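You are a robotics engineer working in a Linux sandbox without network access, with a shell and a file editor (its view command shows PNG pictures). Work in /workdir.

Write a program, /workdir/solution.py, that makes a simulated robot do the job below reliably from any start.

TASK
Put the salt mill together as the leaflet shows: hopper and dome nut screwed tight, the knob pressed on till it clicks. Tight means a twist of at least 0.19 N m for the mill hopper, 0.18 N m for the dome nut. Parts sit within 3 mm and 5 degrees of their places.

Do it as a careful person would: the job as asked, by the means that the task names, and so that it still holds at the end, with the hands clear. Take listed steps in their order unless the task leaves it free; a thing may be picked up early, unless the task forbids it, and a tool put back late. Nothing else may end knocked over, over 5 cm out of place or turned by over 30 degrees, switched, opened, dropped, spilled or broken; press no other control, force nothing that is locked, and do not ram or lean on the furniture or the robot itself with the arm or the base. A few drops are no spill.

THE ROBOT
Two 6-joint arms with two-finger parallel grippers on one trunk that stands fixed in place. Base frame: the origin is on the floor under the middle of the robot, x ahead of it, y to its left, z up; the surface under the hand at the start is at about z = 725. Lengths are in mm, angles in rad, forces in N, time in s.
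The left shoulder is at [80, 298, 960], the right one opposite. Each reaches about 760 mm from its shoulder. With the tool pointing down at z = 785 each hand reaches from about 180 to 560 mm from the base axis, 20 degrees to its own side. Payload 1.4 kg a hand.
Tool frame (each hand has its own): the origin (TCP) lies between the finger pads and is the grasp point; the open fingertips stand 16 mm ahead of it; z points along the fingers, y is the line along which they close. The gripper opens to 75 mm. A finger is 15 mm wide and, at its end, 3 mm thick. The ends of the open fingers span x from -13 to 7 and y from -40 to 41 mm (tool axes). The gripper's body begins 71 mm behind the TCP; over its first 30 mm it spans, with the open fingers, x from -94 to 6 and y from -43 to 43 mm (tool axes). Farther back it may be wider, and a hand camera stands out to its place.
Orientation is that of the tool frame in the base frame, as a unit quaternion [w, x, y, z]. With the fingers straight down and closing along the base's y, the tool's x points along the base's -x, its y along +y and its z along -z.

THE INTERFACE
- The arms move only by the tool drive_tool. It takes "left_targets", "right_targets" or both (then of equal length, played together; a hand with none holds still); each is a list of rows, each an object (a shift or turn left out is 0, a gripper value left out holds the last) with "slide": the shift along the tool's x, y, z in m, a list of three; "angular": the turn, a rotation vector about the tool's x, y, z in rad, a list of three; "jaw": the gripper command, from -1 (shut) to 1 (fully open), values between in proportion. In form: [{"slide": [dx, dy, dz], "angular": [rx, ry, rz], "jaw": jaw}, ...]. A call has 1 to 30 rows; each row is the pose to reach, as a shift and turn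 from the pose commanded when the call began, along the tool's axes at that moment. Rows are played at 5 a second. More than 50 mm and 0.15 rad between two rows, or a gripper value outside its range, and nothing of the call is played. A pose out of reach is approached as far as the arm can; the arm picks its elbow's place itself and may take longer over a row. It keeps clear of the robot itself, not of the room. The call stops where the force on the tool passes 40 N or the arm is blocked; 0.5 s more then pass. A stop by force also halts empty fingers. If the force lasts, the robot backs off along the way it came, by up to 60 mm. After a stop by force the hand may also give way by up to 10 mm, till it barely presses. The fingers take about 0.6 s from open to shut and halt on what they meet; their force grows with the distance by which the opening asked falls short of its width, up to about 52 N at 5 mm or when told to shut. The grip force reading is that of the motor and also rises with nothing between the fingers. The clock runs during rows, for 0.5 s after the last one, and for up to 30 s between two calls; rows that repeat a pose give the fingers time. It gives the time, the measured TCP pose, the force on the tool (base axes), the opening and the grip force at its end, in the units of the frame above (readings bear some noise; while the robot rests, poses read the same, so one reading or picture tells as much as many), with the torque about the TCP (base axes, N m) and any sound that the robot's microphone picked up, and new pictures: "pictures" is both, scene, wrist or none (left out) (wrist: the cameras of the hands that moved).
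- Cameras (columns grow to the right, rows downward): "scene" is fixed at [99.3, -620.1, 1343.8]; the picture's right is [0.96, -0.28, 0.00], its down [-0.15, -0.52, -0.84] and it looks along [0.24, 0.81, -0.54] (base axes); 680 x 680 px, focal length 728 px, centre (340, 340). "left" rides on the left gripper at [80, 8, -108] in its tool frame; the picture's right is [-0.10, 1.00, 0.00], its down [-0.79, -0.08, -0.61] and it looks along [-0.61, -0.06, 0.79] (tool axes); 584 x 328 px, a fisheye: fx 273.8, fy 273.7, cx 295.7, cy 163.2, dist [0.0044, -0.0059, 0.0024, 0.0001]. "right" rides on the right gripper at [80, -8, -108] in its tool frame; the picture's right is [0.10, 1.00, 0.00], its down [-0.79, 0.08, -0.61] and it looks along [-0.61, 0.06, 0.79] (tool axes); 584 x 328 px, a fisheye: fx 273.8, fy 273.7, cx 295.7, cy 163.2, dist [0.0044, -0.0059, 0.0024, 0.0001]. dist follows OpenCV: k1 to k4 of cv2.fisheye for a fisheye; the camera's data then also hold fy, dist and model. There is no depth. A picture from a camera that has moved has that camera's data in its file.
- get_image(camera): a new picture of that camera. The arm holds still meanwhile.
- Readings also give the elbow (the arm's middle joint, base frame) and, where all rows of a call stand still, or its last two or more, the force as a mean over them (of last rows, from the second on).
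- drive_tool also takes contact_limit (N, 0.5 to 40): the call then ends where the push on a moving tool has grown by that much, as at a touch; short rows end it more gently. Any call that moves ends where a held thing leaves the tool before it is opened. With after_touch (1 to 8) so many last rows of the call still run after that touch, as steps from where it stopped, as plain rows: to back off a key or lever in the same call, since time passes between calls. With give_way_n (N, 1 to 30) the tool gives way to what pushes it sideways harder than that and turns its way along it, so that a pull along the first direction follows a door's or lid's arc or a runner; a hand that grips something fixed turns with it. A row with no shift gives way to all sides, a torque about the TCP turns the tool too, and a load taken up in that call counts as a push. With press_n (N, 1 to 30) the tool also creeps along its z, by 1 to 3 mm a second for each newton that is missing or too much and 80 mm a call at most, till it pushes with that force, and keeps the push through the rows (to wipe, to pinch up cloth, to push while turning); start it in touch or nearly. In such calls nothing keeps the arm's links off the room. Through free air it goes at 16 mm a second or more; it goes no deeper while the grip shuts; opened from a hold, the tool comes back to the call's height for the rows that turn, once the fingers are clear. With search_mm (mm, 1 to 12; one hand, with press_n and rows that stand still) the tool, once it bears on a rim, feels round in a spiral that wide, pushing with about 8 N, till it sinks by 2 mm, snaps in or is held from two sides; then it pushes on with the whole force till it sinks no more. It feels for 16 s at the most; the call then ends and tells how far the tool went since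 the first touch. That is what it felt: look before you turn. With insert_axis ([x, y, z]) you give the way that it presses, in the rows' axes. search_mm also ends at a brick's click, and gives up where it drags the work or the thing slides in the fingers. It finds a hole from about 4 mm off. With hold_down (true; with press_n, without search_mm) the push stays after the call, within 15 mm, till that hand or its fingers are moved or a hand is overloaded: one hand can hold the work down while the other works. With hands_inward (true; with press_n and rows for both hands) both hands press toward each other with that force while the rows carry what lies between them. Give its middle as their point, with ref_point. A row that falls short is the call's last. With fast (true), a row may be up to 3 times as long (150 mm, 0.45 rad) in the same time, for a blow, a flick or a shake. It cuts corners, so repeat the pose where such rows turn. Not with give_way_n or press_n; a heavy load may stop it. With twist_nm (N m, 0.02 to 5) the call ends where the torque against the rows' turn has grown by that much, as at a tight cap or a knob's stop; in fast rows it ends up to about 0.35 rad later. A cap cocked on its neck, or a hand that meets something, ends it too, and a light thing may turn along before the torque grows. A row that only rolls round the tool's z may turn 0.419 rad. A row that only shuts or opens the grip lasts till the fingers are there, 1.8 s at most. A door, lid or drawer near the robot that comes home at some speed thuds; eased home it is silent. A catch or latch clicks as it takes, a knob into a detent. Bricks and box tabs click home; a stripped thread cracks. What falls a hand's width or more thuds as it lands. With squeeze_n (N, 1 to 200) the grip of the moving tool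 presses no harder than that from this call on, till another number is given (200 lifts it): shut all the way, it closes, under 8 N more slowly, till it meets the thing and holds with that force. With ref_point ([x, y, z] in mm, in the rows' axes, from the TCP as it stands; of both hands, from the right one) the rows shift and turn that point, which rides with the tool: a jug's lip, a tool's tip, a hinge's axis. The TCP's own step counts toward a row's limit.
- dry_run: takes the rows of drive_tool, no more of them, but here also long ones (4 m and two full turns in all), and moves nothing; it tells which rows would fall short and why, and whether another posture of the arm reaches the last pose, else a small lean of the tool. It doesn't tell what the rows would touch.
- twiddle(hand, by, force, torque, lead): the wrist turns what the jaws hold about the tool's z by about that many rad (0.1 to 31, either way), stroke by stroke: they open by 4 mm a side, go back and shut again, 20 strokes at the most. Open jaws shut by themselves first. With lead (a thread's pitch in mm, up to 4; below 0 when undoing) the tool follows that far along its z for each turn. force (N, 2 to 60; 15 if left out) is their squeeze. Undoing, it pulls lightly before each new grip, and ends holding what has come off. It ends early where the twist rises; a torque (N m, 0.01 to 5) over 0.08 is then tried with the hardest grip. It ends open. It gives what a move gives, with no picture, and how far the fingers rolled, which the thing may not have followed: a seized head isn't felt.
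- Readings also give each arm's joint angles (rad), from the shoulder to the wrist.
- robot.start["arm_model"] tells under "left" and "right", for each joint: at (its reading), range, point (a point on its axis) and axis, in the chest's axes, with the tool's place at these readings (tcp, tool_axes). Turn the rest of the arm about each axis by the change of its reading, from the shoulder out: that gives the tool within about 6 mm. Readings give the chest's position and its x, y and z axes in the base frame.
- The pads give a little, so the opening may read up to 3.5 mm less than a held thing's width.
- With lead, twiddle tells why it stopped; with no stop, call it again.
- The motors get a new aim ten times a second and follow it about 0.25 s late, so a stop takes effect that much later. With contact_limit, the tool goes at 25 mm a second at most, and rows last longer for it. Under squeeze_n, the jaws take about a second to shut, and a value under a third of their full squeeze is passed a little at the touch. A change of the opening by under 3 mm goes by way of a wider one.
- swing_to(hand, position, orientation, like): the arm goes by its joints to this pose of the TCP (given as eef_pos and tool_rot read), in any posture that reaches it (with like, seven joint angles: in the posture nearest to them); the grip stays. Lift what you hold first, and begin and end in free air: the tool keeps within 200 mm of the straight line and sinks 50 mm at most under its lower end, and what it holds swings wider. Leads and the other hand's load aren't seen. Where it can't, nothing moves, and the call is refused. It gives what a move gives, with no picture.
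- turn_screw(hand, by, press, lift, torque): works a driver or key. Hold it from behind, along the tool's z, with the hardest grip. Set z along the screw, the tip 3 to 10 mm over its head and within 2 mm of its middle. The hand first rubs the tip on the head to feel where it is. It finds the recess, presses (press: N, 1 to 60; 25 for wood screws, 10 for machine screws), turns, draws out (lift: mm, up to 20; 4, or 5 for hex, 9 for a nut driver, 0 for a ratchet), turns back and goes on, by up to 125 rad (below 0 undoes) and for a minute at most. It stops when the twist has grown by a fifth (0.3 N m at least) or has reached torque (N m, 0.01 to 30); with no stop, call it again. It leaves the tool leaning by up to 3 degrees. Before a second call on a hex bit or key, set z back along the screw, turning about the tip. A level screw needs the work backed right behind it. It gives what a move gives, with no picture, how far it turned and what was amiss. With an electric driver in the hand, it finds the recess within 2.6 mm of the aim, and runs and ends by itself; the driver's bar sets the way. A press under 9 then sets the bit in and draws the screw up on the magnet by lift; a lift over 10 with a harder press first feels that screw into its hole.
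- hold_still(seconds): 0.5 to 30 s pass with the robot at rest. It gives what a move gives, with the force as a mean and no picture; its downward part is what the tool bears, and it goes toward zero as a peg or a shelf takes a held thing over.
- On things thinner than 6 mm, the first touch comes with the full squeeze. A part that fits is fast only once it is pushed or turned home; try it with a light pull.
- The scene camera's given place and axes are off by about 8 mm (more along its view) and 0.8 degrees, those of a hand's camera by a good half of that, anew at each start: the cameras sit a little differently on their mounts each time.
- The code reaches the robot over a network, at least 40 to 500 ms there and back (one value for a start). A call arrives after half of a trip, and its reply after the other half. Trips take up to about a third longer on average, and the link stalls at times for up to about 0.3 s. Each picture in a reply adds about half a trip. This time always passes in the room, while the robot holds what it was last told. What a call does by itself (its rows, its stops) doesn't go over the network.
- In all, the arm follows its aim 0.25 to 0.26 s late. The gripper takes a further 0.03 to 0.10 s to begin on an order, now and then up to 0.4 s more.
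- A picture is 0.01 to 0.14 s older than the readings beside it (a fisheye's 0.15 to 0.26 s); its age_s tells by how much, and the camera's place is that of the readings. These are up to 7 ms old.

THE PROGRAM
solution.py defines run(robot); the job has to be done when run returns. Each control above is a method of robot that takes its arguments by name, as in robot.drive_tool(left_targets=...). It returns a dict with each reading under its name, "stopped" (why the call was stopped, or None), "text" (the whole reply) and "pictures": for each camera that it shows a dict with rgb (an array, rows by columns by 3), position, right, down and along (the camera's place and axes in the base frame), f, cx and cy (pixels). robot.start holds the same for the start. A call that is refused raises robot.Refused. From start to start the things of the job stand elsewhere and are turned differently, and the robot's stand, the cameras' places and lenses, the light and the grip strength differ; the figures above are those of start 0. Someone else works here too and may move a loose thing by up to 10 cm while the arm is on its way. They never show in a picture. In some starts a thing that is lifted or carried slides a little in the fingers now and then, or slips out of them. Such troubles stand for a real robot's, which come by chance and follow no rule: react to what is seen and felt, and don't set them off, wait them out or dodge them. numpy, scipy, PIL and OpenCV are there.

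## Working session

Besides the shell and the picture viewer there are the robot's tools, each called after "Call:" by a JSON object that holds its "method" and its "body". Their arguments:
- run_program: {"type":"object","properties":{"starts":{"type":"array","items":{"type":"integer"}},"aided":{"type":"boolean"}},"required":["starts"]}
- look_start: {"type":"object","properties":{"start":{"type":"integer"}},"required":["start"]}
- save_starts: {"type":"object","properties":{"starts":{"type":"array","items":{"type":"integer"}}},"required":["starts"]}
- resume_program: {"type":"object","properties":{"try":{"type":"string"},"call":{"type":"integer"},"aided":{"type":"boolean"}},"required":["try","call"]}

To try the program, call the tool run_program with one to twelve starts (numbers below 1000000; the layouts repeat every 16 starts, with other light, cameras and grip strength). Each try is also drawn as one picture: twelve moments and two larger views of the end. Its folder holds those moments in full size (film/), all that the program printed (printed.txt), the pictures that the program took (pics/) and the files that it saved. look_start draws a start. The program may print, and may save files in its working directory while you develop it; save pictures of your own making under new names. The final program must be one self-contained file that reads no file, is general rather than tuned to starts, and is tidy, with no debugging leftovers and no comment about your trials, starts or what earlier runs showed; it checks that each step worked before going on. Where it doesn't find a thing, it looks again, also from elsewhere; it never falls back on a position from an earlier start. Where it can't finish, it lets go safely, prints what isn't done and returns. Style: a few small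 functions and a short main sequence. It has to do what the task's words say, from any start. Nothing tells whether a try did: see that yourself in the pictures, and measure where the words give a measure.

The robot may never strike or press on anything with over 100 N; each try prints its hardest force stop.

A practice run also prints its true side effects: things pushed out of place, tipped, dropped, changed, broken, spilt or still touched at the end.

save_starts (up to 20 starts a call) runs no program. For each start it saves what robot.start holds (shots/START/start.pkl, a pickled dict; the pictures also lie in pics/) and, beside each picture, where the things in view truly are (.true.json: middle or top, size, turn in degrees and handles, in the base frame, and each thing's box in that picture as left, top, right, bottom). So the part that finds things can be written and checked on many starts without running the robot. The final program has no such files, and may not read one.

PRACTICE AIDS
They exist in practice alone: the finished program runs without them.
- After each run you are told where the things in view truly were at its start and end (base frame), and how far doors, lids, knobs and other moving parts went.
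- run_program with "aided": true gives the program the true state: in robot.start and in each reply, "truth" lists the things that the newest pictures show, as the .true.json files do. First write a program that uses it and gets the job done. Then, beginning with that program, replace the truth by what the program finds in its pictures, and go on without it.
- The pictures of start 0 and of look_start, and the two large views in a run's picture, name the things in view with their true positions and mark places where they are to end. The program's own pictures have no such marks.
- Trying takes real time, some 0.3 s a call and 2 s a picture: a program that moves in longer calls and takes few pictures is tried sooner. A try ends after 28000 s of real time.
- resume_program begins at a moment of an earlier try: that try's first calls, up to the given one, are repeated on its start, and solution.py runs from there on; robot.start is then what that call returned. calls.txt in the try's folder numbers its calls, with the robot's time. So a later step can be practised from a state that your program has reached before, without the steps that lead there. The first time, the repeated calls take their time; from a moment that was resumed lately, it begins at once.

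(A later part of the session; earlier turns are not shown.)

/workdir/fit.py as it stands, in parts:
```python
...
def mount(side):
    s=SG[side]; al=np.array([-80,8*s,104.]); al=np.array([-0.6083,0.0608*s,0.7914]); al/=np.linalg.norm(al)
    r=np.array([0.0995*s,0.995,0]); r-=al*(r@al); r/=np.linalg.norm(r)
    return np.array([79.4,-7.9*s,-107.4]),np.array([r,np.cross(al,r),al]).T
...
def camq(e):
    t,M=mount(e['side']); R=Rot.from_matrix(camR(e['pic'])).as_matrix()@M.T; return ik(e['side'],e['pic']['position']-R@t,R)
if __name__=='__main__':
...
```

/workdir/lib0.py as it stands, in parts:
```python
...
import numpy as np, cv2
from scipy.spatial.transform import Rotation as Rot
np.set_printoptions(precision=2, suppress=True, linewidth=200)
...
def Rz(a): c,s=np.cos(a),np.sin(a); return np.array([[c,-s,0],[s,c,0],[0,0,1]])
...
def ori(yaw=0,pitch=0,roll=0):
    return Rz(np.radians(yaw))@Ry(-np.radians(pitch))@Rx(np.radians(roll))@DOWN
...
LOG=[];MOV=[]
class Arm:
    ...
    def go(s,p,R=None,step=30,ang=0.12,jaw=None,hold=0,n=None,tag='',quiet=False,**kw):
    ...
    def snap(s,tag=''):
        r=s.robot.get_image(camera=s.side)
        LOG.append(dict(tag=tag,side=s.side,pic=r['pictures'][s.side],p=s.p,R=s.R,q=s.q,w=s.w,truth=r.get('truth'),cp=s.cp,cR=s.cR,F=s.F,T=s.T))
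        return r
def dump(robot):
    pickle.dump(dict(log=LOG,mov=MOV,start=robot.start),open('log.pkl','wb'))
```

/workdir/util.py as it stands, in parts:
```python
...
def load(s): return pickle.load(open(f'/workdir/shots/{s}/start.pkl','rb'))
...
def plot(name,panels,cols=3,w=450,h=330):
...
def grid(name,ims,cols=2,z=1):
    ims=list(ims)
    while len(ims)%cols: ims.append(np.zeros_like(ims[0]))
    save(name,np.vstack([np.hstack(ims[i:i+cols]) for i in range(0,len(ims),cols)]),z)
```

View /workdir/v/a.png

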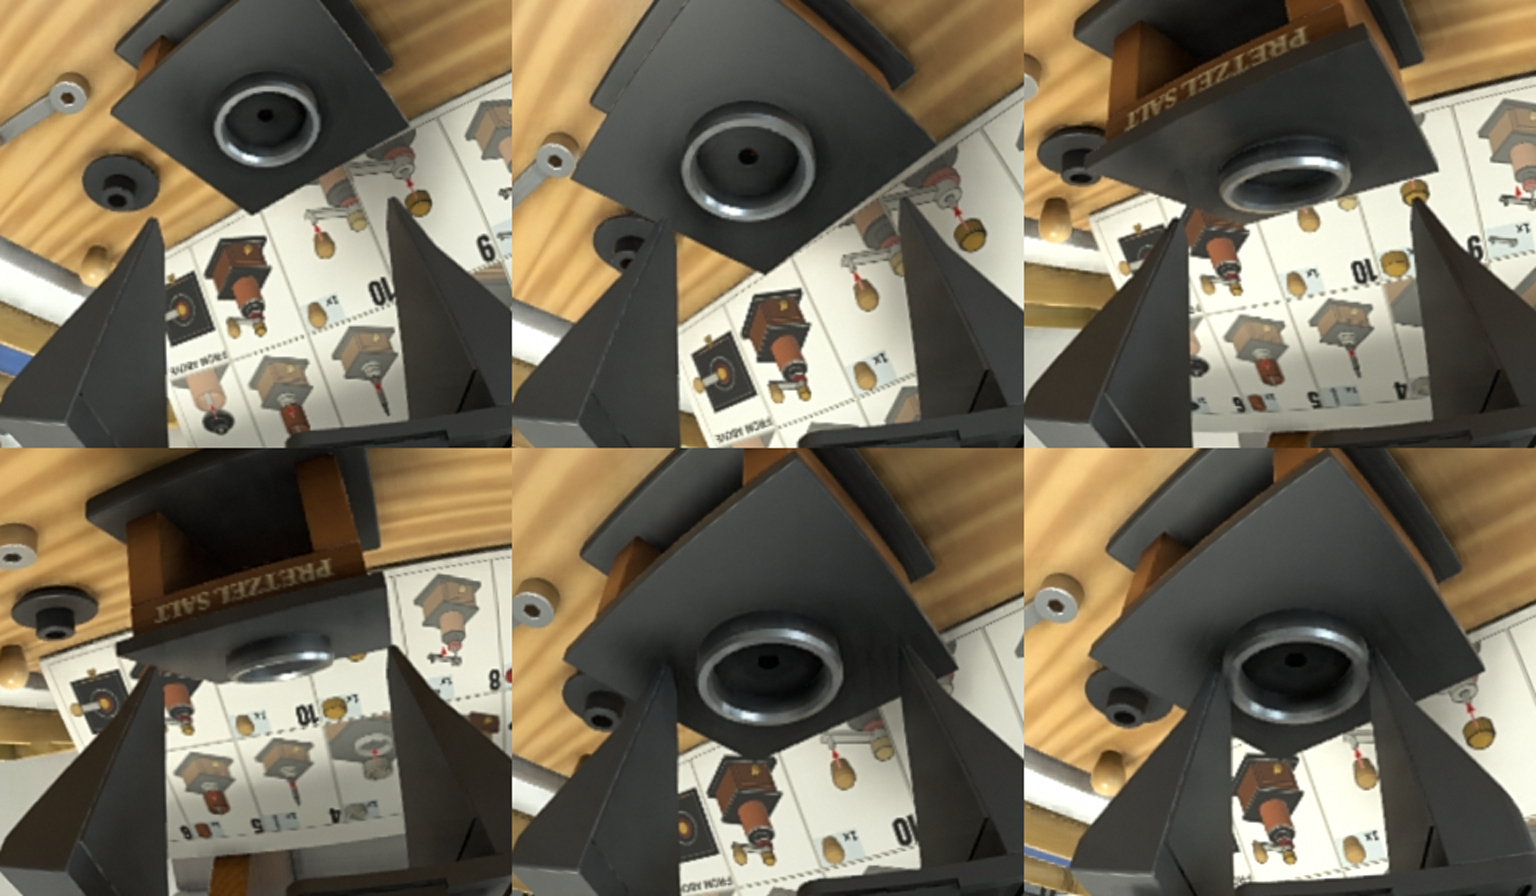

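```bash
cd /workdir; mkdir -p src; cat > src/a_geometry.py <<'E'
import cv2
import numpy as np
from scipy.spatial.transform import Rotation

TABLE = 725.0
UP = np.array([0.0, 0.0, 1.0])
SIGN = {"left": -1, "right": 1}


# ---------------------------------------------------------------- geometry

def rot(vector):
    return Rotation.from_rotvec(vector).as_matrix()


def rotvec(matrix):
    return Rotation.from_matrix(matrix).as_rotvec()


def turn(axis, angle):
    """Rotation about the x, y or z axis (0, 1 or 2)."""
    matrix, (i, j) = np.eye(3), ((1, 2), (2, 0), (0, 1))[axis]
    matrix[i, i] = matrix[j, j] = np.cos(angle)
    matrix[j, i], matrix[i, j] = np.sin(angle), -np.sin(angle)
    return matrix


def frame(position=(0, 0, 0), rotation=np.eye(3)):
    pose = np.eye(4)
    pose[:3, :3], pose[:3, 3] = rotation, position
    return pose


def upright(position, yaw=0.0):
    return frame(position, turn(2, yaw))


def tool(position, yaw=0.0, pitch=0.0, roll=0.0):
    """Tool pose: fingers down, leaning forward by pitch and heading along yaw (degrees)."""
    yaw, pitch, roll = np.radians([yaw, pitch, roll])
    return frame(position, turn(2, yaw) @ turn(1, np.pi - pitch) @ turn(0, roll))


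def moved(pose, shift):
    return frame(shift) @ pose


def apply(pose, points):
    return np.asarray(points, float) @ pose[:3, :3].T + pose[:3, 3]


def inverse(pose):
    return frame(-pose[:3, :3].T @ pose[:3, 3], pose[:3, :3].T)


def heading(pose):
    return np.arctan2(pose[1, 0], pose[0, 0])


def wrap(angle, period=2 * np.pi):
    return (angle + period / 2) % period - period / 2


def unit(vectors):
    return vectors / np.maximum(np.linalg.norm(vectors, axis=-1, keepdims=True), 1e-9)


def skew(vectors):
    return np.cross(np.eye(3), vectors[..., None, :])


# ---------------------------------------------------------------- the arm's kinematics

LINKS = np.array([(0, 0, 0), (20, 0, 0), (0, 0, 264), (-60, 0, 245), (0, 0, 73.9), (0, 0, 0), (44, 0, 166.4)])
AXES = (2, 1, 1, 1, 0, 2)
LOWEST = np.array([-1.6, -1.45, 0.45, -1.47, 0.12, -1.98])
HIGHEST = np.array([1.9, 1.95, 2.9, 1.47, 3.02, 1.98])
MASSES = ((1.5, (0, 0, 130)), (1.0, (-55, 0, 125)), (0.5, (-50, 0, 55)), (0.4, (0, 0, 0)), (0.65, (5, 0, 75)))


def shoulder(side):
    return np.array([60.0, -300.0 * SIGN[side], 960.0])


def senses(side):
    return np.array([SIGN[side], 1, 1, 1, SIGN[side], SIGN[side]])


def chain(side, q):
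    """Frames of the six links and of the tool."""
    angles = senses(side) * (q - [0, 0, 0, 0, np.pi / 2, 0])
    frames = [frame(shoulder(side))]
    for link, axis, angle in zip(LINKS, AXES, angles):
        frames.append(frames[-1] @ frame(link, turn(axis, angle)))
    return np.array(frames[1:] + [frames[-1] @ frame(LINKS[6])])


def jacobian(side, frames, point):
    axes = frames[range(6), :3, AXES] * senses(side)[:, None]
    return np.vstack([np.cross(axes, point - frames[:6, :3, 3]).T, axes.T])


def gravity_torque(side, frames):
    torque = np.zeros(6)
    for link, (mass, centre) in enumerate(MASSES, 1):
        torque[:link + 1] -= 0.00981 * mass * jacobian(side, frames, apply(frames[link], centre))[2, :link + 1]
    return torque


def joints_for(side, pose):
    """Joint angles for a tool pose; beyond its reach the elbow is straight."""
    wrist = apply(pose, -LINKS[6]) - shoulder(side)
    azimuth = np.arctan2(wrist[1], wrist[0])
    local = turn(2, -azimuth) @ pose[:3, :3]
    swing, lean = -np.arcsin(np.clip(local[1, 2], -1, 1)), np.arctan2(local[0, 2], local[2, 2]) % (2 * np.pi)
    roll = heading(turn(0, -swing) @ turn(1, -lean) @ local)
    out = np.hypot(*wrist[:2]) - LINKS[1, 0] - LINKS[4, 2] * np.sin(lean)
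    high = wrist[2] - LINKS[4, 2] * np.cos(lean)
    upper, fore = np.linalg.norm(LINKS[2:4], axis=1)
    bend = np.arccos(np.clip((out ** 2 + high ** 2 - upper ** 2 - fore ** 2) / (2 * upper * fore), -1, 1))
    lift = np.arctan2(out, high) - np.arctan2(fore * np.sin(bend), upper + fore * np.cos(bend))
    elbow = bend + np.arctan2(-LINKS[3, 0], LINKS[3, 2])
    return senses(side) * [azimuth, lift, elbow, lean - lift - elbow, swing, roll] + [0, 0, 0, 0, np.pi / 2, 0]


def slack(q):
    """How far the joints are from their limits (rad)."""
    return min(np.min(q - LOWEST), np.min(HIGHEST - q))
E
cat > src/b_camera.py <<'E'


# ---------------------------------------------------------------- hand cameras and calibration by sight

# An arm's errors: joint offsets (rad), sag (rad per N m), camera shift (mm) and camera turn (rad).
ERROR_SPREAD = np.r_[[0.03] * 5, 0.05, 1e-6, 0.002, 0.003, 0.01, 0.01, 1e-6, [4.0] * 3, [0.006] * 3]
PLAY = np.array([0.004, 0.003, 0.003, 0.003, 0.004, 0.004])
SIFT = cv2.SIFT_create(contrastThreshold=0.012, enable_precise_upscale=True)


def camera_mount(side):
    along = unit(np.array([-0.6083, 0.0608 * SIGN[side], 0.7914]))
    right = unit(np.cross(along, -UP)) * -1
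    return frame((79.6, -7.96 * SIGN[side], -107.6), np.array([right, np.cross(along, right), along]).T)


def true_joints(side, q, errors):
    return q + errors[:6] + errors[6:12] * gravity_torque(side, chain(side, q))


def finger_corners(opening, sign):
    tip = [(x, sign * (opening / 2 + y), 16) for x in (-6, 6) for y in (0, 3)]
    root = [(x, sign * (opening / 2 + y), -62) for x in (-90, 6) for y in (0, 24)]
    return np.array(tip + root, float)


class View:
    """A picture of a hand camera, with the pose from which it was taken."""

    def __init__(self, side, picture, opening):
        self.side, self.rgb, self.opening = side, picture["rgb"], opening
        self.focal = np.array([picture["f"], picture["fy"]])
        self.centre = np.array([picture["cx"], picture["cy"]])
        self.bend = np.r_[np.array(picture["dist"])[::-1], 1.0]
        axes = Rotation.from_matrix(np.array([picture["right"], picture["down"], picture["along"]]).T).as_matrix()
        self.q = joints_for(side, frame(picture["position"], axes) @ inverse(camera_mount(side)))
        self.load = gravity_torque(side, chain(side, self.q))
        self.play = np.zeros(6)
        self.place(np.zeros(18))
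        self.free = self.free_of_hand()
        keys, words = SIFT.detectAndCompute(cv2.cvtColor(self.rgb, cv2.COLOR_RGB2GRAY), self.free)
        self.spots = np.array([key.pt for key in keys]).reshape(-1, 2)
        self.words = np.sqrt(words / words.sum(1, keepdims=True)) if keys else np.zeros((0, 128), np.float32)

    def place(self, errors):
        """Sets the pose of hand and camera; returns its derivative by the arm's errors."""
        frames = chain(self.side, self.q + errors[:6] + errors[6:12] * self.load + self.play)
        self.hand, mount = frames[6], camera_mount(self.side)
        self.pose = self.hand @ frame(mount[:3, 3] + errors[12:15], rot(errors[15:]) @ mount[:3, :3])
        joints = jacobian(self.side, frames, self.pose[:3, 3])
        return np.hstack([joints, joints * self.load, np.kron(np.eye(2), self.hand[:3, :3])])

    def pixels(self, points):
        local = (points - self.pose[:3, 3]) @ self.pose[:3, :3]
        off = np.maximum(np.hypot(local[..., 0], local[..., 1]), 1e-9)
        angle = np.arctan2(off, local[..., 2])
        return local[..., :2] * (angle * np.polyval(self.bend, angle ** 2) / off)[..., None] * self.focal + self.centre

    def slopes(self, points):
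        """Derivative of the pixels by the points."""
        return np.stack([self.pixels(points + 0.01 * step) - self.pixels(points) for step in np.eye(3)], -1) * 100

    def rays(self, pixels):
        flat = (pixels - self.centre) / self.focal
        angle = bent = np.linalg.norm(flat, axis=-1, keepdims=True)
        for _ in range(3):
            angle = bent / np.polyval(self.bend, angle ** 2)
        return np.concatenate([unit(flat) * np.sin(angle), np.cos(angle)], -1) @ self.pose[:3, :3].T

    def cover(self, points, margin=0):
        """Mask of the convex hull of points."""
        mask = np.zeros(self.rgb.shape[:2], np.uint8)
        cv2.fillConvexPoly(mask, cv2.convexHull(np.round(self.pixels(points)).astype(np.int32)), 1)
        return cv2.dilate(mask, np.ones((2 * margin + 1,) * 2, np.uint8))

    def free_of_hand(self, margin=12):
        rows, columns = np.indices(self.rgb.shape[:2])
        free = (np.hypot(columns - self.centre[0], rows - self.centre[1]) < 285).astype(np.uint8)
        body = [(x, y, -60) for x in (-90, 6) for y in np.linspace(-50, 50, 5)] + [(10, y, -100) for y in (-50, 50)]
        for corners in (finger_corners(self.opening, 1), finger_corners(self.opening, -1), body):
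            free &= 1 - self.cover(apply(self.hand, corners), margin)
        return free


def alike(words, others, allowed=None):
    """Index pairs of features that clearly match each other."""
    distance = np.sqrt(np.maximum(2 - 2 * words @ others.T, 0))
    if min(distance.shape) < 2:
        return np.zeros(0, int), np.zeros(0, int)
    if allowed is not None:
        distance[~allowed] = 0.7
    best, (first, second) = distance.argmin(1), np.partition(distance, 1, 1)[:, :2].T
    good = np.nonzero((first < 0.75 * second) & (distance.argmin(0)[best] == np.arange(len(best))))[0]
    return good, best[good]


def tracks_in(views):
    """Features seen in three views or more, as rows of (track, view, feature)."""
    starts = np.cumsum([0] + [len(view.spots) for view in views])
    links = []
    for i, j in combinations(range(len(views)), 2):
        a, b = alike(views[i].words, views[j].words)
        if len(a) >= 16:
            rays = [view.rays(view.spots[k]) @ view.pose[:3, :3] for view, k in ((views[i], a), (views[j], b))]
            _, fits = cv2.findEssentialMat(*[r[:, :2] / r[:, 2:] for r in rays], np.eye(3), cv2.RANSAC, 0.99, 0.004)
            if fits is not None and fits.sum() >= 14:
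                links.append(np.c_[starts[i] + a, starts[j] + b][fits.ravel() > 0])
    links = np.vstack(links)
    _, track = connected_components(coo_matrix((np.ones(len(links)), links.T), (starts[-1],) * 2), directed=False)
    owner = np.searchsorted(starts, np.arange(starts[-1]), "right") - 1
    size = np.bincount(track)
    good = (size >= 3) & (np.bincount(np.unique(np.c_[track, owner], axis=0)[:, 0]) == size)
    keep = np.nonzero(good[track])[0]
    return np.unique(track[keep], return_inverse=True)[1], owner[keep], keep - starts[owner[keep]]


def sightings(view, points, spots, scale):
    """Robustly weighted pixel errors, with their derivatives by the points and by the camera's pose."""
    miss = view.pixels(points) - spots
    weight = 2.5 / (1 + (miss ** 2).sum(1) / scale ** 2) ** (0.5 if scale > 1 else 1)
    by_point = view.slopes(points) * weight[:, None, None]
    by_pose = np.concatenate([-by_point, by_point @ skew(points - view.pose[:3, 3])], 2)
    return miss * weight[:, None], by_point, by_pose


class Sight:
    """Landmarks of the room, and the errors of both arms as their cameras reveal them."""

    def __init__(self, views):
        self.errors = {side: np.zeros(18) for side in SIGN}
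        track, owner, feature = tracks_in(views)
        seen = [(track[owner == k], view.spots[feature[owner == k]]) for k, view in enumerate(views)]
        lines, ends = np.zeros((track.max() + 1, 3, 3)) + 1e-3 * np.eye(3), np.zeros((track.max() + 1, 3, 1))
        for view, (index, spots) in zip(views, seen):
            rays = view.rays(spots)
            across = np.eye(3) - rays[:, :, None] * rays[:, None, :]
            lines[index] += across
            ends[index] += across @ view.pose[:3, 3:]
        self.points = np.linalg.solve(lines, ends + 1e-3 * np.array([[500], [0], [TABLE]]))[..., 0]
        for step in range(30):
            spread = self.adjust(views, seen, max(0.8, 25 * 0.8 ** step), max(0.7, 8 * 0.8 ** (step - 14)) * (step > 13))
        self.spread = {side: spread[18 * k:18 * k + 18, 18 * k:18 * k + 18] for k, side in enumerate(SIGN)}
        self.remember(views, seen, [view.words[feature[owner == k]] for k, view in enumerate(views)])

    def adjust(self, views, seen, scale, flatness):
        """One step of bundle adjustment; landmarks within about flatness of the table are drawn onto it."""
        count, size = len(views), 36 + 6 * len(views)
        poses, pull = np.zeros((6 * count, 6 * count)), np.zeros(6 * count)
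        points, drag = np.zeros((len(self.points), 3, 3)) + 1e-5 * np.eye(3), np.zeros((len(self.points), 3))
        mixed, by_error = np.zeros((len(self.points), 3, 6 * count)), np.zeros((6 * count, size))
        for k, (view, (index, spots)) in enumerate(zip(views, seen)):
            own, arm = slice(6 * k, 6 * k + 6), 18 * list(SIGN).index(view.side)
            by_error[own, arm:arm + 18] = view.place(self.errors[view.side])
            by_error[own, 36 + 6 * k:42 + 6 * k] = by_error[own, arm:arm + 6]
            miss, by_point, by_pose = sightings(view, self.points[index], spots, scale)
            poses[own, own] = np.einsum("nij,nik->jk", by_pose, by_pose)
            pull[own] = np.einsum("nij,ni->j", by_pose, miss)
            points[index] += by_point.transpose(0, 2, 1) @ by_point
            drag[index] += np.einsum("nij,ni->nj", by_point, miss)
            mixed[index, :, own] = by_point.transpose(0, 2, 1) @ by_pose
        if flatness:
            height = self.points[:, 2] - TABLE
            weight = 1 / flatness ** 2 / (1 + (height / flatness / 2) ** 2) ** 2
            points[:, 2, 2] += weight
            drag[:, 2] += weight * height
        solved = np.linalg.solve(points, np.concatenate([mixed, drag[..., None]], 2))
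        reduced = np.c_[poses, pull] - mixed.reshape(-1, 6 * count).T @ solved.reshape(-1, 6 * count + 1)
        prior = np.r_[ERROR_SPREAD, ERROR_SPREAD, np.tile(PLAY, count)] ** -2
        state = np.concatenate(list(self.errors.values()) + [view.play for view in views])
        spread = np.linalg.inv(by_error.T @ reduced[:, :-1] @ by_error + np.diag(prior))
        step = -spread @ (by_error.T @ reduced[:, -1] + prior * state)
        self.points -= solved @ np.r_[by_error @ step, 1]
        self.errors = dict(zip(SIGN, (state + step)[:36].reshape(2, 18)))
        for view, play in zip(views, (state + step)[36:].reshape(-1, 6)):
            view.play = play
            view.place(self.errors[view.side])
        return spread

    def remember(self, views, seen, words):
        """Keeps the landmarks that are well placed, each with its looks from all views."""
        kept, firmness = [], np.zeros((len(self.points), 3, 3))
        for view, (index, spots), word in zip(views, seen, words):
            good = np.linalg.norm(view.pixels(self.points[index]) - spots, axis=1) < 1.0
            slopes = view.slopes(self.points[index[good]])
            firmness[index[good]] += slopes.transpose(0, 2, 1) @ slopes
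            kept.append((index[good], word[good]))
        index, word = map(np.concatenate, zip(*kept))
        firm = (np.linalg.eigvalsh(firmness)[:, 0] > 0.01) & (np.bincount(index, minlength=len(firmness)) >= 3)
        self.owner, self.words = index[firm[index]], word[firm[index]]

    def locate(self, view):
        """Finds a new view's true pose from the landmarks, and learns the arm's errors further."""
        errors, prior = self.errors[view.side], np.diag(np.r_[np.zeros(18), PLAY ** -2])
        prior[:18, :18] = np.linalg.inv(self.spread[view.side])
        view.place(errors)
        points = self.points[self.owner]
        distance = np.sqrt(np.maximum(2 - 2 * view.words @ self.words.T, 0))
        distance[cdist(view.spots, view.pixels(points)) > 14] = 1
        good = np.nonzero(distance.min(1) < 0.5)[0]
        points, spots, change = points[distance[good].argmin(1)], view.spots[good], np.zeros(24)
        for scale in (8, 5, 3, 2, 1.2, 0.9, 0.9, 0.9):
            by_error = view.place(errors + change[:18])
            miss, _, by_pose = sightings(view, points, spots, scale)
            slopes = 0.5 * by_pose.reshape(-1, 6) @ np.c_[by_error, by_error[:, :6]]
            spread = np.linalg.inv(slopes.T @ slopes + prior)
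            change -= spread @ (slopes.T @ miss.ravel() * 0.5 + prior @ change)
            view.play = change[18:]
        self.errors[view.side] = errors + change[:18]
        self.spread[view.side] = spread[:18, :18]
        view.place(self.errors[view.side])
        view.support = int((np.linalg.norm(view.pixels(points) - spots, axis=1) < 1.2).sum())
        return view
E
sed -i '1i from itertools import combinations\n' src/a_geometry.py
sed -i 's/^from scipy.spatial.transform import Rotation/from scipy.sparse import coo_matrix\nfrom scipy.sparse.csgraph import connected_components\nfrom scipy.spatial.distance import cdist\nfrom scipy.spatial.transform import Rotation/' src/a_geometry.py
cat > t1.py <<'E'
import time,sys; from util import *
exec(open('src/a_geometry.py').read()+open('src/b_camera.py').read())
np.set_printoptions(precision=2,suppress=True,linewidth=200)
print(camera_mount('left'),camera_mount('right'))
for run in ('005_start0','005_start3'):
  D=pickle.load(open(f'runs/{run}/log.pkl','rb')); L=[e for e in D['log'] if e['tag']=='cal']
  t=time.time(); V=[View(e['side'],e['pic'],e['w']) for e in L]; print(time.time()-t, 1000*np.mean([v.q-e['q'] for v,e in zip(V,L)][:36],0),1000*np.mean([v.q-e['q'] for v,e in zip(V,L)][36:],0))
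  grid('a',[v.rgb*(1+v.free[...,None])//2 if 0 else np.where(v.free[...,None],v.rgb,v.rgb//2+np.uint8([0,0,100])) for v in (V[0],V[40])])
  P=[]
  for o in (0,1,2):
    for v in V: v.play=np.zeros(6); v.place(np.zeros(18))
    t=time.time(); S=Sight(V[o::4]); print('BA',time.time()-t,len(S.points),len(set(S.owner)),(abs(S.points[:,2]-725)<2).sum())
    for s in SIGN: e=S.errors[s]; print(s,1000*e[:6],1000*e[7:11],e[12:15],1000*e[15:])
    t=time.time()
    for v in V[3::4]: S.locate(v)
    print('loc',time.time()-t,[v.support for v in V[3::4]],1000*np.std([v.play for v in V[3::4]],0))
    P.append([v.hand for v in V[3::4]])
    for s in SIGN: e=S.errors[s]; print(s,1000*e[:6],1000*e[7:11],e[12:15],1000*e[15:])
  P=np.array(P)
  for k in (1,2):
    d=P[k,:,:3,3]-P[0,:,:3,3]; r=np.degrees(rotvec(P[k,:,:3,:3]@P[0,:,:3,:3].transpose(0,2,1))); print('diff',d[:9].mean(0),d[9:].mean(0),d[:9].std(0),r.mean(0),r.std(0))
E
python3 t1.py
```

```text
[[  -0.1    -0.79   -0.61   79.6 ]
 [   1.     -0.08   -0.06    7.96]
 [  -0.     -0.61    0.79 -107.6 ]
 [   0.      0.      0.      1.  ]] [[   0.1    -0.79   -0.61   79.6 ]
 [   1.      0.08    0.06   -7.96]
 [  -0.     -0.61    0.79 -107.6 ]
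 [   0.      0.      0.      1.  ]]
7.3145928382873535 [-1.87 -1.15  0.61  0.71 -2.2   1.05] [ 0.81  4.37 -1.11 -1.6  -0.55  2.2 ]
BA 7.091081857681274 807 530 132
left [ -2.88   1.46  12.98  35.21   3.27 -64.03] [0.35 0.57 2.62 5.02] [-3.33 -1.82  1.11] [ 6.81 -2.45  1.37]
right [18.79 10.2  -1.08 40.22 44.42 93.56] [ 0.05 -0.19  6.85  2.88] [ 2.49  2.73 -1.8 ] [ 2.6  -1.49  0.54]
loc 0.7064499855041504 [173, 158, 140, 124, 114, 52, 182, 22, 76, 107, 92, 129, 86, 40, 152, 94, 158, 97] [1.77 1.03 0.78 0.63 2.04 1.32]
left [ -1.52  -2.73   9.54  34.45   2.83 -62.85] [0.87 1.1  6.05 9.3 ] [-3.5  -1.45  1.5 ] [ 5.98 -4.03  1.24]
right [19.34 11.55 -6.01 37.38 46.2  94.03] [-0.04  0.71 10.43  6.78] [ 2.64  2.67 -1.46] [ 2.95 -1.83  0.56]
BA 12.049574375152588 779 469 161
left [ -0.38  -3.23  -0.7   45.62   0.32 -63.37] [1.15 0.37 9.12 1.6 ] [-2.79  0.03  3.5 ] [ 4.55 -0.99  0.85]
right [19.23  3.99 -0.23 27.13 41.93 94.46] [ 0.78  0.86 11.45  2.84] [ 2.66  3.62 -2.89] [ 6.51 -1.28  0.31]
loc 0.45560789108276367 [159, 121, 134, 139, 110, 69, 179, 26, 69, 93, 82, 92, 84, 31, 99, 59, 145, 64] [1.92 0.97 0.94 0.78 1.98 1.34]
left [ -0.77  -7.21   7.11  42.12   1.57 -62.84] [1.52 0.17 9.48 7.74] [-3.15 -0.53  2.37] [ 5.08 -2.27  0.97]
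right [19.92 11.86 -4.06 26.95 43.28 96.28] [ 0.19  1.37 11.75  6.12] [ 2.64  3.56 -2.92] [ 5.58 -1.76  0.34]
BA 12.848413705825806 729 402 183
left [  3.87  -4.12   5.38  28.44   4.01 -60.63] [ 0.32  0.95 10.31  4.7 ] [-3.19 -1.67  2.83] [ 3.78 -5.02  1.28]
right [22.56  4.41  3.14 31.43 60.54 97.15] [0.15 1.11 7.59 8.71] [ 1.16  2.36 -2.9 ] [ 3.54 -5.17  0.72]
loc 0.4036219120025635 [109, 90, 99, 121, 92, 48, 130, 30, 47, 78, 72, 66, 89, 20, 91, 58, 97, 50] [1.86 0.95 0.67 0.64 2.5  1.36]
left [  3.94  -7.43   5.91  29.09   5.04 -59.81] [ 0.57  1.19 10.43  8.92] [-3.6  -1.48  2.95] [ 4.41 -5.08  1.19]
right [22.15  1.52  3.79 29.81 60.71 96.47] [ 0.27  1.23  8.01 10.33] [ 1.53  2.85 -2.88] [ 3.5  -3.91  0.57]
diff [-0.18  1.26 -2.01] [-0.33 -0.5   2.2 ] [0.21 0.13 0.32] [ 0.13  0.14 -0.07] [0.11 0.08 0.04]
diff [ 0.06 -1.36 -0.53] [ 1.08 -2.59  2.46] [0.4  0.62 0.71] [-0.37 -0.7  -0.1 ] [0.07 0.06 0.04]
6.319590091705322 [-0.65  0.98 -1.96  2.17 -1.43  3.21] [-1.54  1.24  1.21 -1.79 -2.03 -0.85]
BA 9.101141452789307 659 335 170
left [25.92  3.55 -2.39 -7.76 -6.57  5.23] [0.86 0.74 0.95 5.2 ] [1.2  6.18 1.3 ] [ 3.77  0.56 -1.77]
right [ -9.64   7.05   3.86  42.65  29.46 -33.05] [ 0.79 -0.69 10.96  3.3 ] [ 3.75 -2.11 -2.75] [-1.43  1.42  0.04]
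loc 0.36290550231933594 [77, 95, 74, 69, 73, 29, 95, 52, 59, 89, 52, 71, 60, 37, 77, 113, 49, 104] [2.23 1.06 0.9  1.01 2.41 1.52]
left [25.71  1.77 -3.39 -9.25 -5.27  4.92] [1.17 1.09 4.5  9.61] [1.26 5.92 1.28] [ 5.74 -0.53 -1.7 ]
right [-10.56   8.82   1.62  42.75  29.6  -33.79] [ 0.74 -0.42 10.92 11.12] [ 3.79 -2.08 -2.44] [-0.92  0.55  0.02]
BA 7.7588210105896 984 626 165
left [ 15.57  -0.62   7.7  -10.51  -8.29   5.23] [0.84 0.17 4.43 5.78] [0.29 5.14 3.01] [ 3.53  1.15 -1.5 ]
right [ -6.49  17.91 -11.93  44.38  25.22 -39.33] [0.31 0.32 7.58 7.69] [ 1.43 -1.79 -1.2 ] [ 1.4   3.83 -0.09]
loc 0.644317626953125 [156, 159, 129, 148, 91, 70, 196, 127, 80, 131, 96, 145, 92, 39, 144, 165, 113, 198] [2.57 1.01 0.86 0.88 2.18 1.63]
left [16.93  0.44  4.71 -9.94 -7.9   5.14] [ 0.96  0.43  6.31 11.09] [0.26 5.21 2.32] [ 4.65 -0.25 -1.52]
right [ -5.68  26.04 -19.35  45.5   26.89 -37.1 ] [-0.06  1.    8.89 14.27] [ 2.09 -1.74 -1.17] [ 0.74  2.07 -0.12]
BA 8.156196594238281 790 489 137
left [ 16.26  -5.16  13.52 -22.65  -8.23   2.47] [0.78 0.85 3.98 5.64] [1.74 5.45 1.8 ] [ 2.45 -1.44 -1.52]
right [ -4.71  16.41  -0.72  34.78  31.53 -40.34] [-0.28  0.92  5.84  5.65] [ 1.21 -0.17 -2.75] [ 0.8  -0.01 -0.56]
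loc 0.4407694339752197 [106, 121, 99, 95, 78, 33, 117, 83, 74, 89, 76, 99, 68, 55, 114, 122, 98, 139] [2.56 1.09 0.52 0.75 1.57 1.4 ]
left [ 16.26  -2.42   9.96 -19.77  -8.01   3.22] [0.73 0.9  5.35 8.4 ] [1.75 5.74 1.82] [ 2.78 -1.73 -1.62]
right [ -5.13  19.89 -10.82  35.98  31.41 -40.  ] [-0.09  1.57  6.96  9.75] [ 2.13 -0.81 -2.5 ] [ 1.55  0.88 -0.39]
diff [ 1.07  3.62 -0.31] [0.56 2.87 0.18] [0.5  0.56 0.2 ] [0.05 0.1  0.49] [0.11 0.07 0.05]
diff [ 1.01  2.34 -1.32] [ 1.07  3.26 -0.41] [0.45 0.66 0.45] [-0.11 -0.24  0.52] [0.14 0.12 0.09]
```

View /workdir/v/a.png

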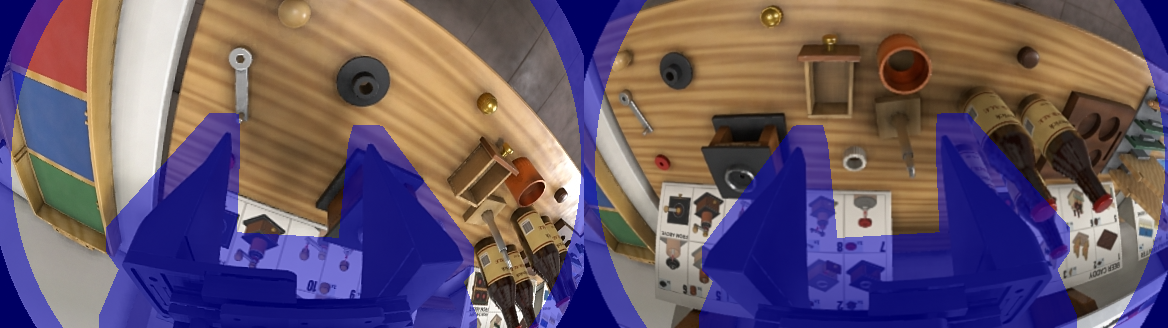

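```bash
cd /workdir; cat > t2.py <<'E'
import time,sys; from util import *
exec(open('src/a_geometry.py').read()+open('src/b_camera.py').read())
np.set_printoptions(precision=2,suppress=True,linewidth=200)
run='005_start0'
D=pickle.load(open(f'runs/{run}/log.pkl','rb')); L=[e for e in D['log'] if e['tag']=='cal']
V=[View(e['side'],e['pic'],e['w']) for e in L][::2]
keep={}
old=Sight.remember
def rem(s,views,seen,words): keep['seen']=seen; old(s,views,seen,words)
Sight.remember=rem
t=time.time(); S=Sight(V); print(time.time()-t)
def show():
    for s in SIGN: e=S.errors[s]; print(s,1000*e[:6],1000*e[7:11],e[12:15],1000*e[15:])
show()
for i in range(3):
    for k in range(10): sp=S.adjust(V,keep['seen'],0.8,0.7)
    show()
print(np.sqrt(np.diag(sp))[:18]*np.r_[[1000]*12,1,1,1,[1000]*3])
P=S.points[np.unique(S.owner)]; P=P[(P[:,0]>150)&(P[:,0]<760)&(abs(P[:,1])<700)&(P[:,2]>690)&(P[:,2]<1000)]
T=P[abs(P[:,2]-725)<8]
R=[];U=[]
for v,(i,sp) in zip(V,keep['seen']): R.append(v.pixels(S.points[i])-sp); U.append(sp)
R=np.vstack(R);U=np.vstack(U); g=np.hypot(*R.T)<1.5; R=R[g];U=U[g]; rr=np.hypot(*(U-[295.7,163.2]).T); rad=((U-[295.7,163.2])*R).sum(1)/rr
print([round(rad[(rr>a)&(rr<a+30)].mean(),3) for a in range(0,270,30)], R.std(0))
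plot('a',[('xy',[(P[:,1],P[:,0],0),(T[:,1],T[:,0],0)]),('xz',[(P[:,0],P[:,2],0)]),('table xz',[(T[:,0],T[:,2],0)]),('table yz',[(T[:,1],T[:,2],0)])],2,600,400)
print(1000*np.array([v.play for v in V]).T)
E
python3 t2.py
```

```text
40.75145626068115
left [  4.71   1.55   2.03  40.08   4.87 -60.52] [ 0.66 -0.11 12.38 10.85] [-2.98 -1.44  2.84] [ 6.18 -4.22  1.22]
right [17.31  0.96 -3.23 35.56 49.79 94.71] [ 0.63  1.52  9.72 11.9 ] [ 2.93  2.42 -2.28] [ 3.05 -3.89  0.64]
left [  4.81   0.92   1.88  40.09   5.43 -60.52] [ 0.67 -0.08 12.31 10.64] [-2.99 -1.46  2.84] [ 6.17 -4.23  1.22]
right [17.4   0.72 -3.41 35.44 50.28 94.73] [ 0.62  1.55  9.61 11.75] [ 2.94  2.41 -2.29] [ 3.01 -3.88  0.64]
left [  4.83   0.64   1.92  39.99   5.51 -60.51] [ 0.67 -0.06 12.28 10.55] [-3.   -1.46  2.84] [ 6.18 -4.23  1.22]
right [17.48  0.63 -3.49 35.54 50.48 94.77] [ 0.62  1.54  9.62 11.69] [ 2.94  2.41 -2.29] [ 3.02 -3.89  0.64]
left [  4.82   0.48   1.91  39.97   5.5  -60.48] [ 0.68 -0.05 12.28 10.51] [-3.01 -1.46  2.84] [ 6.21 -4.21  1.22]
right [17.54  0.62 -3.58 35.68 50.6  94.78] [ 0.63  1.53  9.65 11.71] [ 2.94  2.41 -2.29] [ 3.02 -3.9   0.64]
[ 2.18  4.41 13.43  4.03  2.33  6.13  0.    0.42  2.19  3.15  7.32  0.    0.65  0.83  0.59  2.    2.3   5.86]
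[np.float64(-0.027), np.float64(-0.015), np.float64(0.006), np.float64(0.018), np.float64(-0.017), np.float64(-0.021), np.float64(0.01), np.float64(0.003), np.float64(-0.008)] [0.33 0.33]
[[-3.95 -1.67  3.2   2.25  2.58  1.84  2.76 -0.55  2.17 -3.98 -1.12 -2.31 -1.9   4.22  1.21  1.1  -2.05 -3.5  -3.46 -2.86  3.17  0.21 -3.75  0.18  3.4   2.63 -3.12  2.46 -3.79  2.97 -1.87 -2.55
   3.04 -3.34  3.9   2.87]
 [-0.43 -0.77 -0.49  1.14 -1.71 -1.32  0.56 -1.42 -0.16  2.83  2.33 -1.1  -2.11  1.56 -1.22  1.68 -1.17  1.81  0.54 -0.52  1.25  0.92 -0.11 -0.45  0.96 -2.09  0.23 -0.5   0.56 -1.31 -0.29  1.08
  -0.1  -0.59  1.39 -0.95]
 [ 0.43  0.14  1.68  0.01 -0.5   2.75  1.48 -0.77 -0.21 -0.83 -0.47 -1.5  -0.05 -2.01 -2.04  1.23  1.11 -0.49  0.54 -1.12  0.63 -0.16  0.92  0.25 -0.41  0.86 -1.68  0.45  0.03  0.21  0.05 -0.29
   0.72 -0.44  0.6  -1.15]
 [ 0.55 -2.2  -1.79  0.87  1.42 -3.4  -0.02  3.46 -1.65  0.97 -1.18  3.29  0.77 -2.22  1.96 -2.19  0.48  1.23  0.09 -1.58  0.56  0.67 -2.56 -0.07  0.82  1.38  0.63  1.23  0.29 -2.16 -0.37  0.44
  -0.25 -0.16  2.06 -0.64]
 [-1.2   2.19 -1.63 -3.18 -3.14  1.91  0.72  1.59 -0.29  2.57 -1.79  0.45 -1.62  2.02 -1.83  1.75 -0.88  3.25  1.59 -3.23 -2.23  0.89  2.35  2.38 -3.29 -2.55  2.01 -3.45 -0.24  2.12  1.48  1.39
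  -1.48 -1.94  1.73  2.56]
 [ 1.94 -0.56 -1.88 -1.18  2.27  1.35 -3.61 -1.01  0.09 -1.25  1.49 -0.55 -0.34  3.5   2.54 -1.4   2.45 -3.27  1.5  -1.39 -1.01 -1.62  2.73  1.48 -0.4  -0.69 -0.67 -1.33 -2.01 -1.9  -2.04  3.32
   4.21  2.05 -0.77 -1.84]]
```

View /workdir/v/a.png

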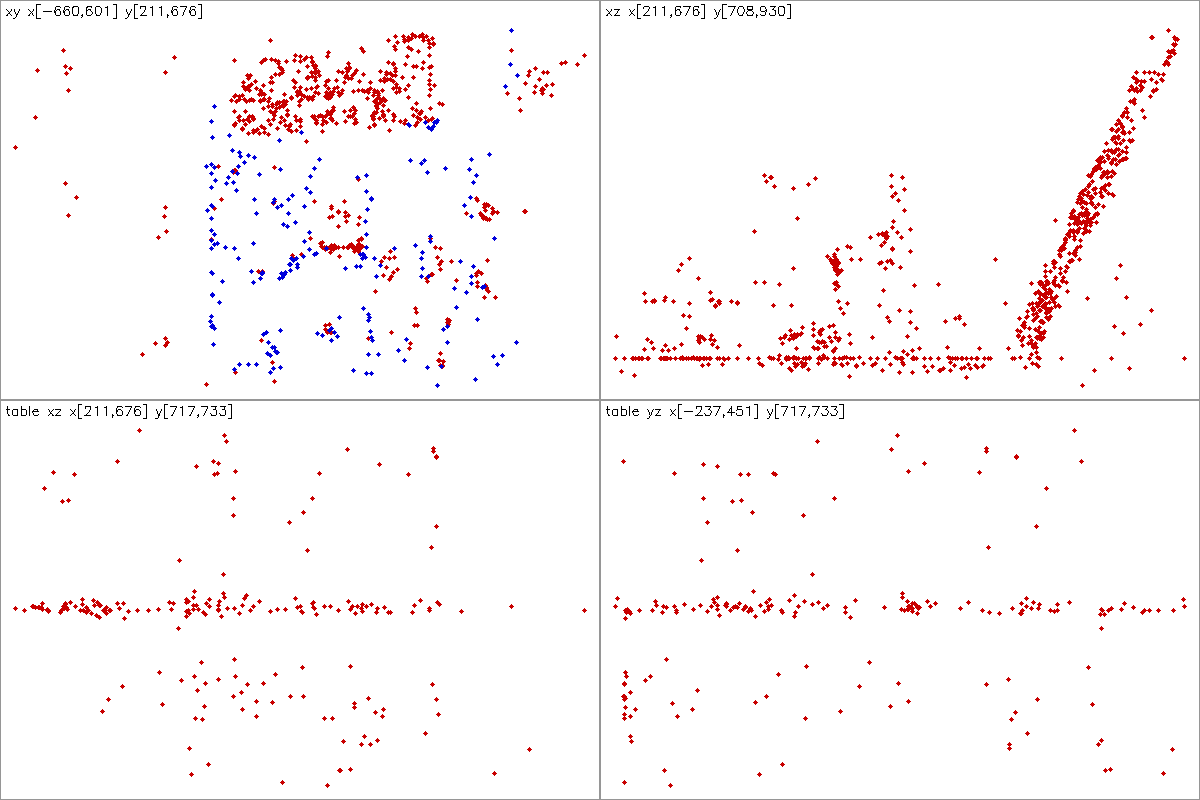

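```bash
cd /workdir; cat > e5.py <<'E'
def run(robot):
    R=Arm(robot,'right'); L=Arm(robot,'left')
    T={t['name']:t for t in robot.start['truth']}; B=np.array(T['salt mill base']['centre']); B[2]=0
    def both(tag):
        L.snap(tag); r=robot.get_image(camera='right'); LOG[-1]['other']=dict(pic=r['pictures']['right'],w=R.w)
    L.go([300,300,1000],ori(0,0))
    R.go([330,-110,930],ori(0,0),hold=3)
    for p,o in (([330,100,950],(-80,30)),([330,70,1010],(-90,30)),([280,80,1050],(-60,50))):
        L.go(p,ori(*o),hold=3); both('hand')
    L.go([330,120,980],ori(-90,35),hold=3)
    R.go([330,-110,930],ori(90,0),hold=3); both('hand')
    R.go([330,-110,930],ori(45,0),hold=3,jaw=-0.3); both('hand')
    R.go([330,-110,930],ori(-70,0),hold=3,jaw=1); both('hand')
    L.go([300,300,1000],ori(0,0))
    def look(A,name,h,views,z0=880):
        c=np.array(T[name]['centre']); c[2]=725+h
        for yaw,pitch,dx in views:
            A.go([A.cp[0],A.cp[1],max(z0,A.cp[2])],quiet=True)
            Q=ori(yaw,pitch); p=c+Rz(np.radians(yaw))@[dx,0,0]
            A.go([p[0],p[1],max(z0,p[2])],Q,quiet=True); A.go(p,Q,hold=3,quiet=True); A.snap(name)
    look(R,'thrust collar',25,[(0,0,10),(60,25,0),(-40,-20,10)],830)
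    look(R,'dome nut',30,[(20,0,10),(40,35,-10),(80,-15,10)],830)
    look(R,'mill crank',40,[(0,-15,20),(30,35,-15),(70,0,10)],830)
    look(R,'hopper lid',35,[(0,15,10),(-20,35,0),(10,45,-30)],830)
    look(R,'crank knob',45,[(0,25,10),(20,40,-10)],830)
    R.go([400,-150,850]); R.go([250,-380,1020],ori(0,0),quiet=True)
    L.go([300,200,950])
    look(L,'mill hopper',75,[(-20,0,30),(-60,25,0),(0,-20,50)],900)
    look(L,'burr ring',40,[(0,0,5),(-20,20,0),(-20,-12,5)],900)
    look(L,'mill spindle',150,[(0,10,0),(-20,45,-20),(20,45,-20)],900)
    look(L,'mill spindle',100,[(10,50,-40),(30,50,-40)],900)
    look(L,'mill drawer',70,[(0,0,0),(20,-20,0),(40,15,-10)],900)
    L.go([300,200,950])
    dump(robot)
E
cat lib0.py e5.py > solution.py
```

```text
(no output)
```

Call:
{"method": "run_program", "body": {"starts": [0], "aided": true}}

```text
start 0: the program ran to its end; ended at 206 s after 138 calls; force stops 1, the hardest at 40 N; side effects: none; picture: runs/007_start0/film.png
truly, at the start (base frame, mm): mill drawer middle [287.0, 265.0, 746.0], turned -164.0 degrees; burr ring middle [379.0, 165.0, 735.0], turned -90.0 degrees; mill spindle middle [386.0, 281.0, 791.0], turned -80.0 degrees; hopper lid middle [465.0, -87.0, 737.0], turned -145.0 degrees; thrust collar middle [266.0, -101.0, 729.0], turned 71.0 degrees; mill crank middle [382.0, -79.0, 735.0], turned -107.0 degrees; mill hopper middle [303.0, 149.0, 752.0], turned 112.0 degrees; dome nut middle [294.0, 32.0, 735.0], turned -20.0 degrees; crank knob middle [505.0, -179.0, 742.0], turned -73.0 degrees; ale bottle middle [365.0, 390.0, 828.0], turned -104.0 degrees; ale bottle middle [470.0, 390.0, 828.0], turned -95.0 degrees; spindle rest middle [386.0, 281.0, 733.0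], turned -80.0 degrees; ale bottle middle [365.0, 490.0, 828.0], turned -82.0 degrees; ale bottle middle [470.0, 490.0, 828.0], turned -70.0 degrees; handle end cap middle [280.0, 445.0, 734.0], turned -90.0 degrees; salt mill base middle [450.0, 55.0, 766.0], turned -90.0 degrees
truly, at the end (base frame, mm): mill drawer middle [287.0, 265.0, 746.0], turned -164.0 degrees; burr ring middle [379.0, 165.0, 735.0], turned -90.0 degrees; mill spindle middle [387.0, 281.0, 791.0], turned -80.0 degrees; hopper lid middle [465.0, -87.0, 737.0], turned -145.0 degrees; thrust collar middle [266.0, -101.0, 729.0], turned 71.0 degrees; mill crank middle [382.0, -79.0, 735.0], turned -107.0 degrees; mill hopper middle [303.0, 149.0, 752.0], turned 112.0 degrees; dome nut middle [294.0, 32.0, 735.0], turned -20.0 degrees; crank knob middle [505.0, -179.0, 742.0], turned -73.0 degrees; spindle rest middle [386.0, 281.0, 733.0], turned -80.0 degrees; ale bottle middle [365.0, 390.0, 828.0], turned -104.0 degrees; salt mill base middle [450.0, 55.0, 766.0], turned -90.0 degrees; ale bottle middle [470.0, 390.0, 828.0], turned -95.0 degrees; handle end cap middle [280.0, 445.0, 734.0], turned -90.0 degrees; ale bottle middle [365.0, 490.0, 828.0], turned -82.0 degrees; ale bottle middle [470.0, 490.0, 828.0], turned -70.0 degrees
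left  t 1.1 cmd [ 300.  300. 1000.] err [-0.7 -1.2  1.8] [0.34 1.03 0.69] F [ 2.7 -0.8  2.7] w 75.2 stop None
right  t 3.3 cmd [ 330. -110.  930.] err [-1.8 -0.2  6.1] [ 0.8  -0.34 -0.34] F [0.3 0.3 1.2] w 75.1 stop None
left  t 7.2 cmd [330. 100. 950.] err [2.2 3.1 6.5] [ 0.26 -0.81  1.31] F [-0.2  0.8  2.6] w 75.2 stop None
left  t 9.9 cmd [ 330.   70. 1010.] err [-0.9  5.4 -1.1] [ 0.49 -0.67  1.27] F [-3.8  3.  -2.8] w 75.2 stop None
left  t 13.2 cmd [ 280.   80. 1050.] err [0.9 1.3 3. ] [ 0.05  0.04 -0.27] F [2.9 0.9 3.2] w 75.2 stop None
left  t 16.2 cmd [330. 120. 980.] err [-1.6  0.8 -1.5] [ 0.69 -0.31  0.35] F [-5.3  0.4 -3.3] w 75.2 stop None
right  t 20.4 cmd [ 330. -110.  930.] err [-0.2  0.1 -5. ] [-0.41  1.05 -0.97] F [5.3 4.2 0.5] w 75.1 stop None
right  t 23.8 cmd [ 330. -110.  930.] err [-2.5  1.   1.9] [ 0.75 -0.31  0.69] F [-2.7 -1.3 -0.9] w 26.6 stop None
right  t 29.3 cmd [ 330. -110.  930.] err [-1.5  1.5 -3.4] [-0.16  1.37  0.68] F [5.2 3.7 0. ] w 74.6 stop None
left  t 33.5 cmd [ 300.  300. 1000.] err [-0.6 -2.8 -2.5] [-1.03 -0.34 -1.49] F [-5.1 -0.2 -3.1] w 75.2 stop None
right  t 111.9 cmd [ 515. -179.  830.] err [-3.8 13.8 12.1] [ 0.37 -5.85  0.44] F [0.2 1.1 1.5] w 74.6 stop stopped in row 4 (right hand): the arm was blocked (forearm on something outside); the commanded pose is now the measured one
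right  t 113.4 cmd [ 515. -179.  770.] err [ 0.2 16.2 71.3] [ 1.02 -6.94  0.7 ] F [-1.7  0.1  1.5] w 74.6 stop stopped in row 4 (right hand): the arm was blocked (forearm on something outside); the commanded pose is now the measured one
right  t 120.2 cmd [ 400. -150.  850.] err [ 9.5  5.4 -0.1] [ 0.74 -1.46  1.27] F [ 3.6  2.1 -1.1] w 74.6 stop None
left  t 124.7 cmd [300. 200. 950.] err [-1.1 -1.2  7.1] [-1.15 -0.69 -1.72] F [0.2 0.  2.3] w 75.2 stop None
left  t 163.1 cmd [383.7  163.29 900.  ] err [-10.6    2.51 -22.4 ] [ 1.94  4.13 -0.53] F [ 2.4 -0.5  1.9] w 75.1 stop stopped in row 5 (left hand): the arm was blocked; the commanded pose is now the measured one
left  t 197.5 cmd [287. 265. 795.] err [-0.7 -1.  27. ] [-0.09  0.44 -0.82] F [-0.5  0.2  0.2] w 75.1 stop stopped in row 6 (left hand): the force on the tool passed its limit at 40 N (the readings are from after the stop); the commanded pose is now the measured one
left  t 205.6 cmd [300. 200. 950.] err [ 2.9 -5.3 -3.1] [-0.77 -0.3  -0.49] F [-0.6  1.  -3. ] w 75.1 stop None
```

```bash
cd /workdir; cat > core.py <<'E'
from util import *
import time,sys,glob
exec(''.join(open(f).read() for f in sorted(glob.glob('/workdir/src/[a-c]_*.py'))))
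np.set_printoptions(precision=2,suppress=True,linewidth=200)
def draw(v,pts_list,z,box=None,col=(0,255,0),gamma=1.0):
    u0,v0,u1,v1=box or (0,0,584,328)
    im=cv2.warpAffine(v.rgb,np.array([[z,0,-z*u0],[0,z,-z*v0]],float),(int(z*(u1-u0)),int(z*(v1-v0))),flags=cv2.INTER_CUBIC)
    if gamma!=1: im=(255*(im/255)**gamma).astype(np.uint8)
    for P in pts_list:
        for p in (v.pixels(np.asarray(P,float))-[u0,v0])*z: cv2.circle(im,tuple(int(round(x*16)) for x in p),10,col,-1,cv2.LINE_AA,4)
    return im
def side_view(v,c,w,z0,z1,s=5,gamma=0.8):
    "rectify onto the vertical plane through c that faces the camera; grid in mm"
    d=unit(np.r_[c[:2]-v.pose[:2,3],0]); r=np.cross(d,UP)
    a,b=np.meshgrid(np.arange(-w*s,w*s)/s,z1-np.arange((z1-z0)*s)/s)
    P=np.r_[c[:2],0]+a[...,None]*r+b[...,None]*UP; uv=v.pixels(P).astype(np.float32)
    return (255*(cv2.remap(v.rgb,uv[...,0],uv[...,1],cv2.INTER_CUBIC)/255)**gamma).astype(np.uint8)
def top_view(v,c,w,s=5,yaw=0,gamma=0.8):
    a,b=np.meshgrid(np.arange(-w*s,w*s)/s,np.arange(-w*s,w*s)/s)
    P=apply(upright(c,yaw),np.stack([-b,-a,0*a],-1)); uv=v.pixels(P).astype(np.float32)
    return (255*(cv2.remap(v.rgb,uv[...,0],uv[...,1],cv2.INTER_CUBIC)/255)**gamma).astype(np.uint8)
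E
cat > t3.py <<'E'
from core import *
D=pickle.load(open('runs/005_start0/log.pkl','rb')); L=[e for e in D['log'] if e['tag']=='cal'][::3]
E=pickle.load(open('runs/007_start0/log.pkl','rb'))['log']; E2=pickle.load(open('runs/006_start0/log.pkl','rb'))['log'][:6]
V=[View(e['side'],e['pic'],e['w']) for e in L]; W=[View(e['side'],e['pic'],e['w']) for e in E+E2]
for v,e in zip(W,E+E2): v.tag=e['tag']
S=Sight(V+[w for w in W if w.tag!='hand'])
for v,e in zip(W,E+E2):
    if v.tag=='hand': S.locate(v); v.other=S.locate(View('right',e['other']['pic'],e['other']['w'])); print(v.support,v.other.support)
for s in SIGN: e=S.errors[s]; print(s,1000*e[:6],1000*e[7:11],e[12:15],1000*e[15:])
pickle.dump((S,V,W),open('cal0.pkl','wb'))
grid('a',[draw(v,[apply(v.other.hand,finger_corners(v.other.opening,s)) for s in (1,-1)],1.3,gamma=0.6) for v in W[:6]])
E
time python3 t3.py
```

```text
166 104
89 103
128 92
110 150
125 87
116 105
left [  1.88  -0.53   6.1   39.88   5.94 -61.86] [ 0.48 -0.2   5.07 11.09] [-3.36 -1.34  2.73] [ 6.05 -3.97  1.2 ]
right [ 18.18   4.09 -14.41  39.07  51.68  94.24] [ 0.71  1.85  8.6  10.19] [ 3.19  2.1  -2.08] [ 3.73 -4.03  0.71]
real	1m31.651s
user	2m34.417s
sys	0m4.813s
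```

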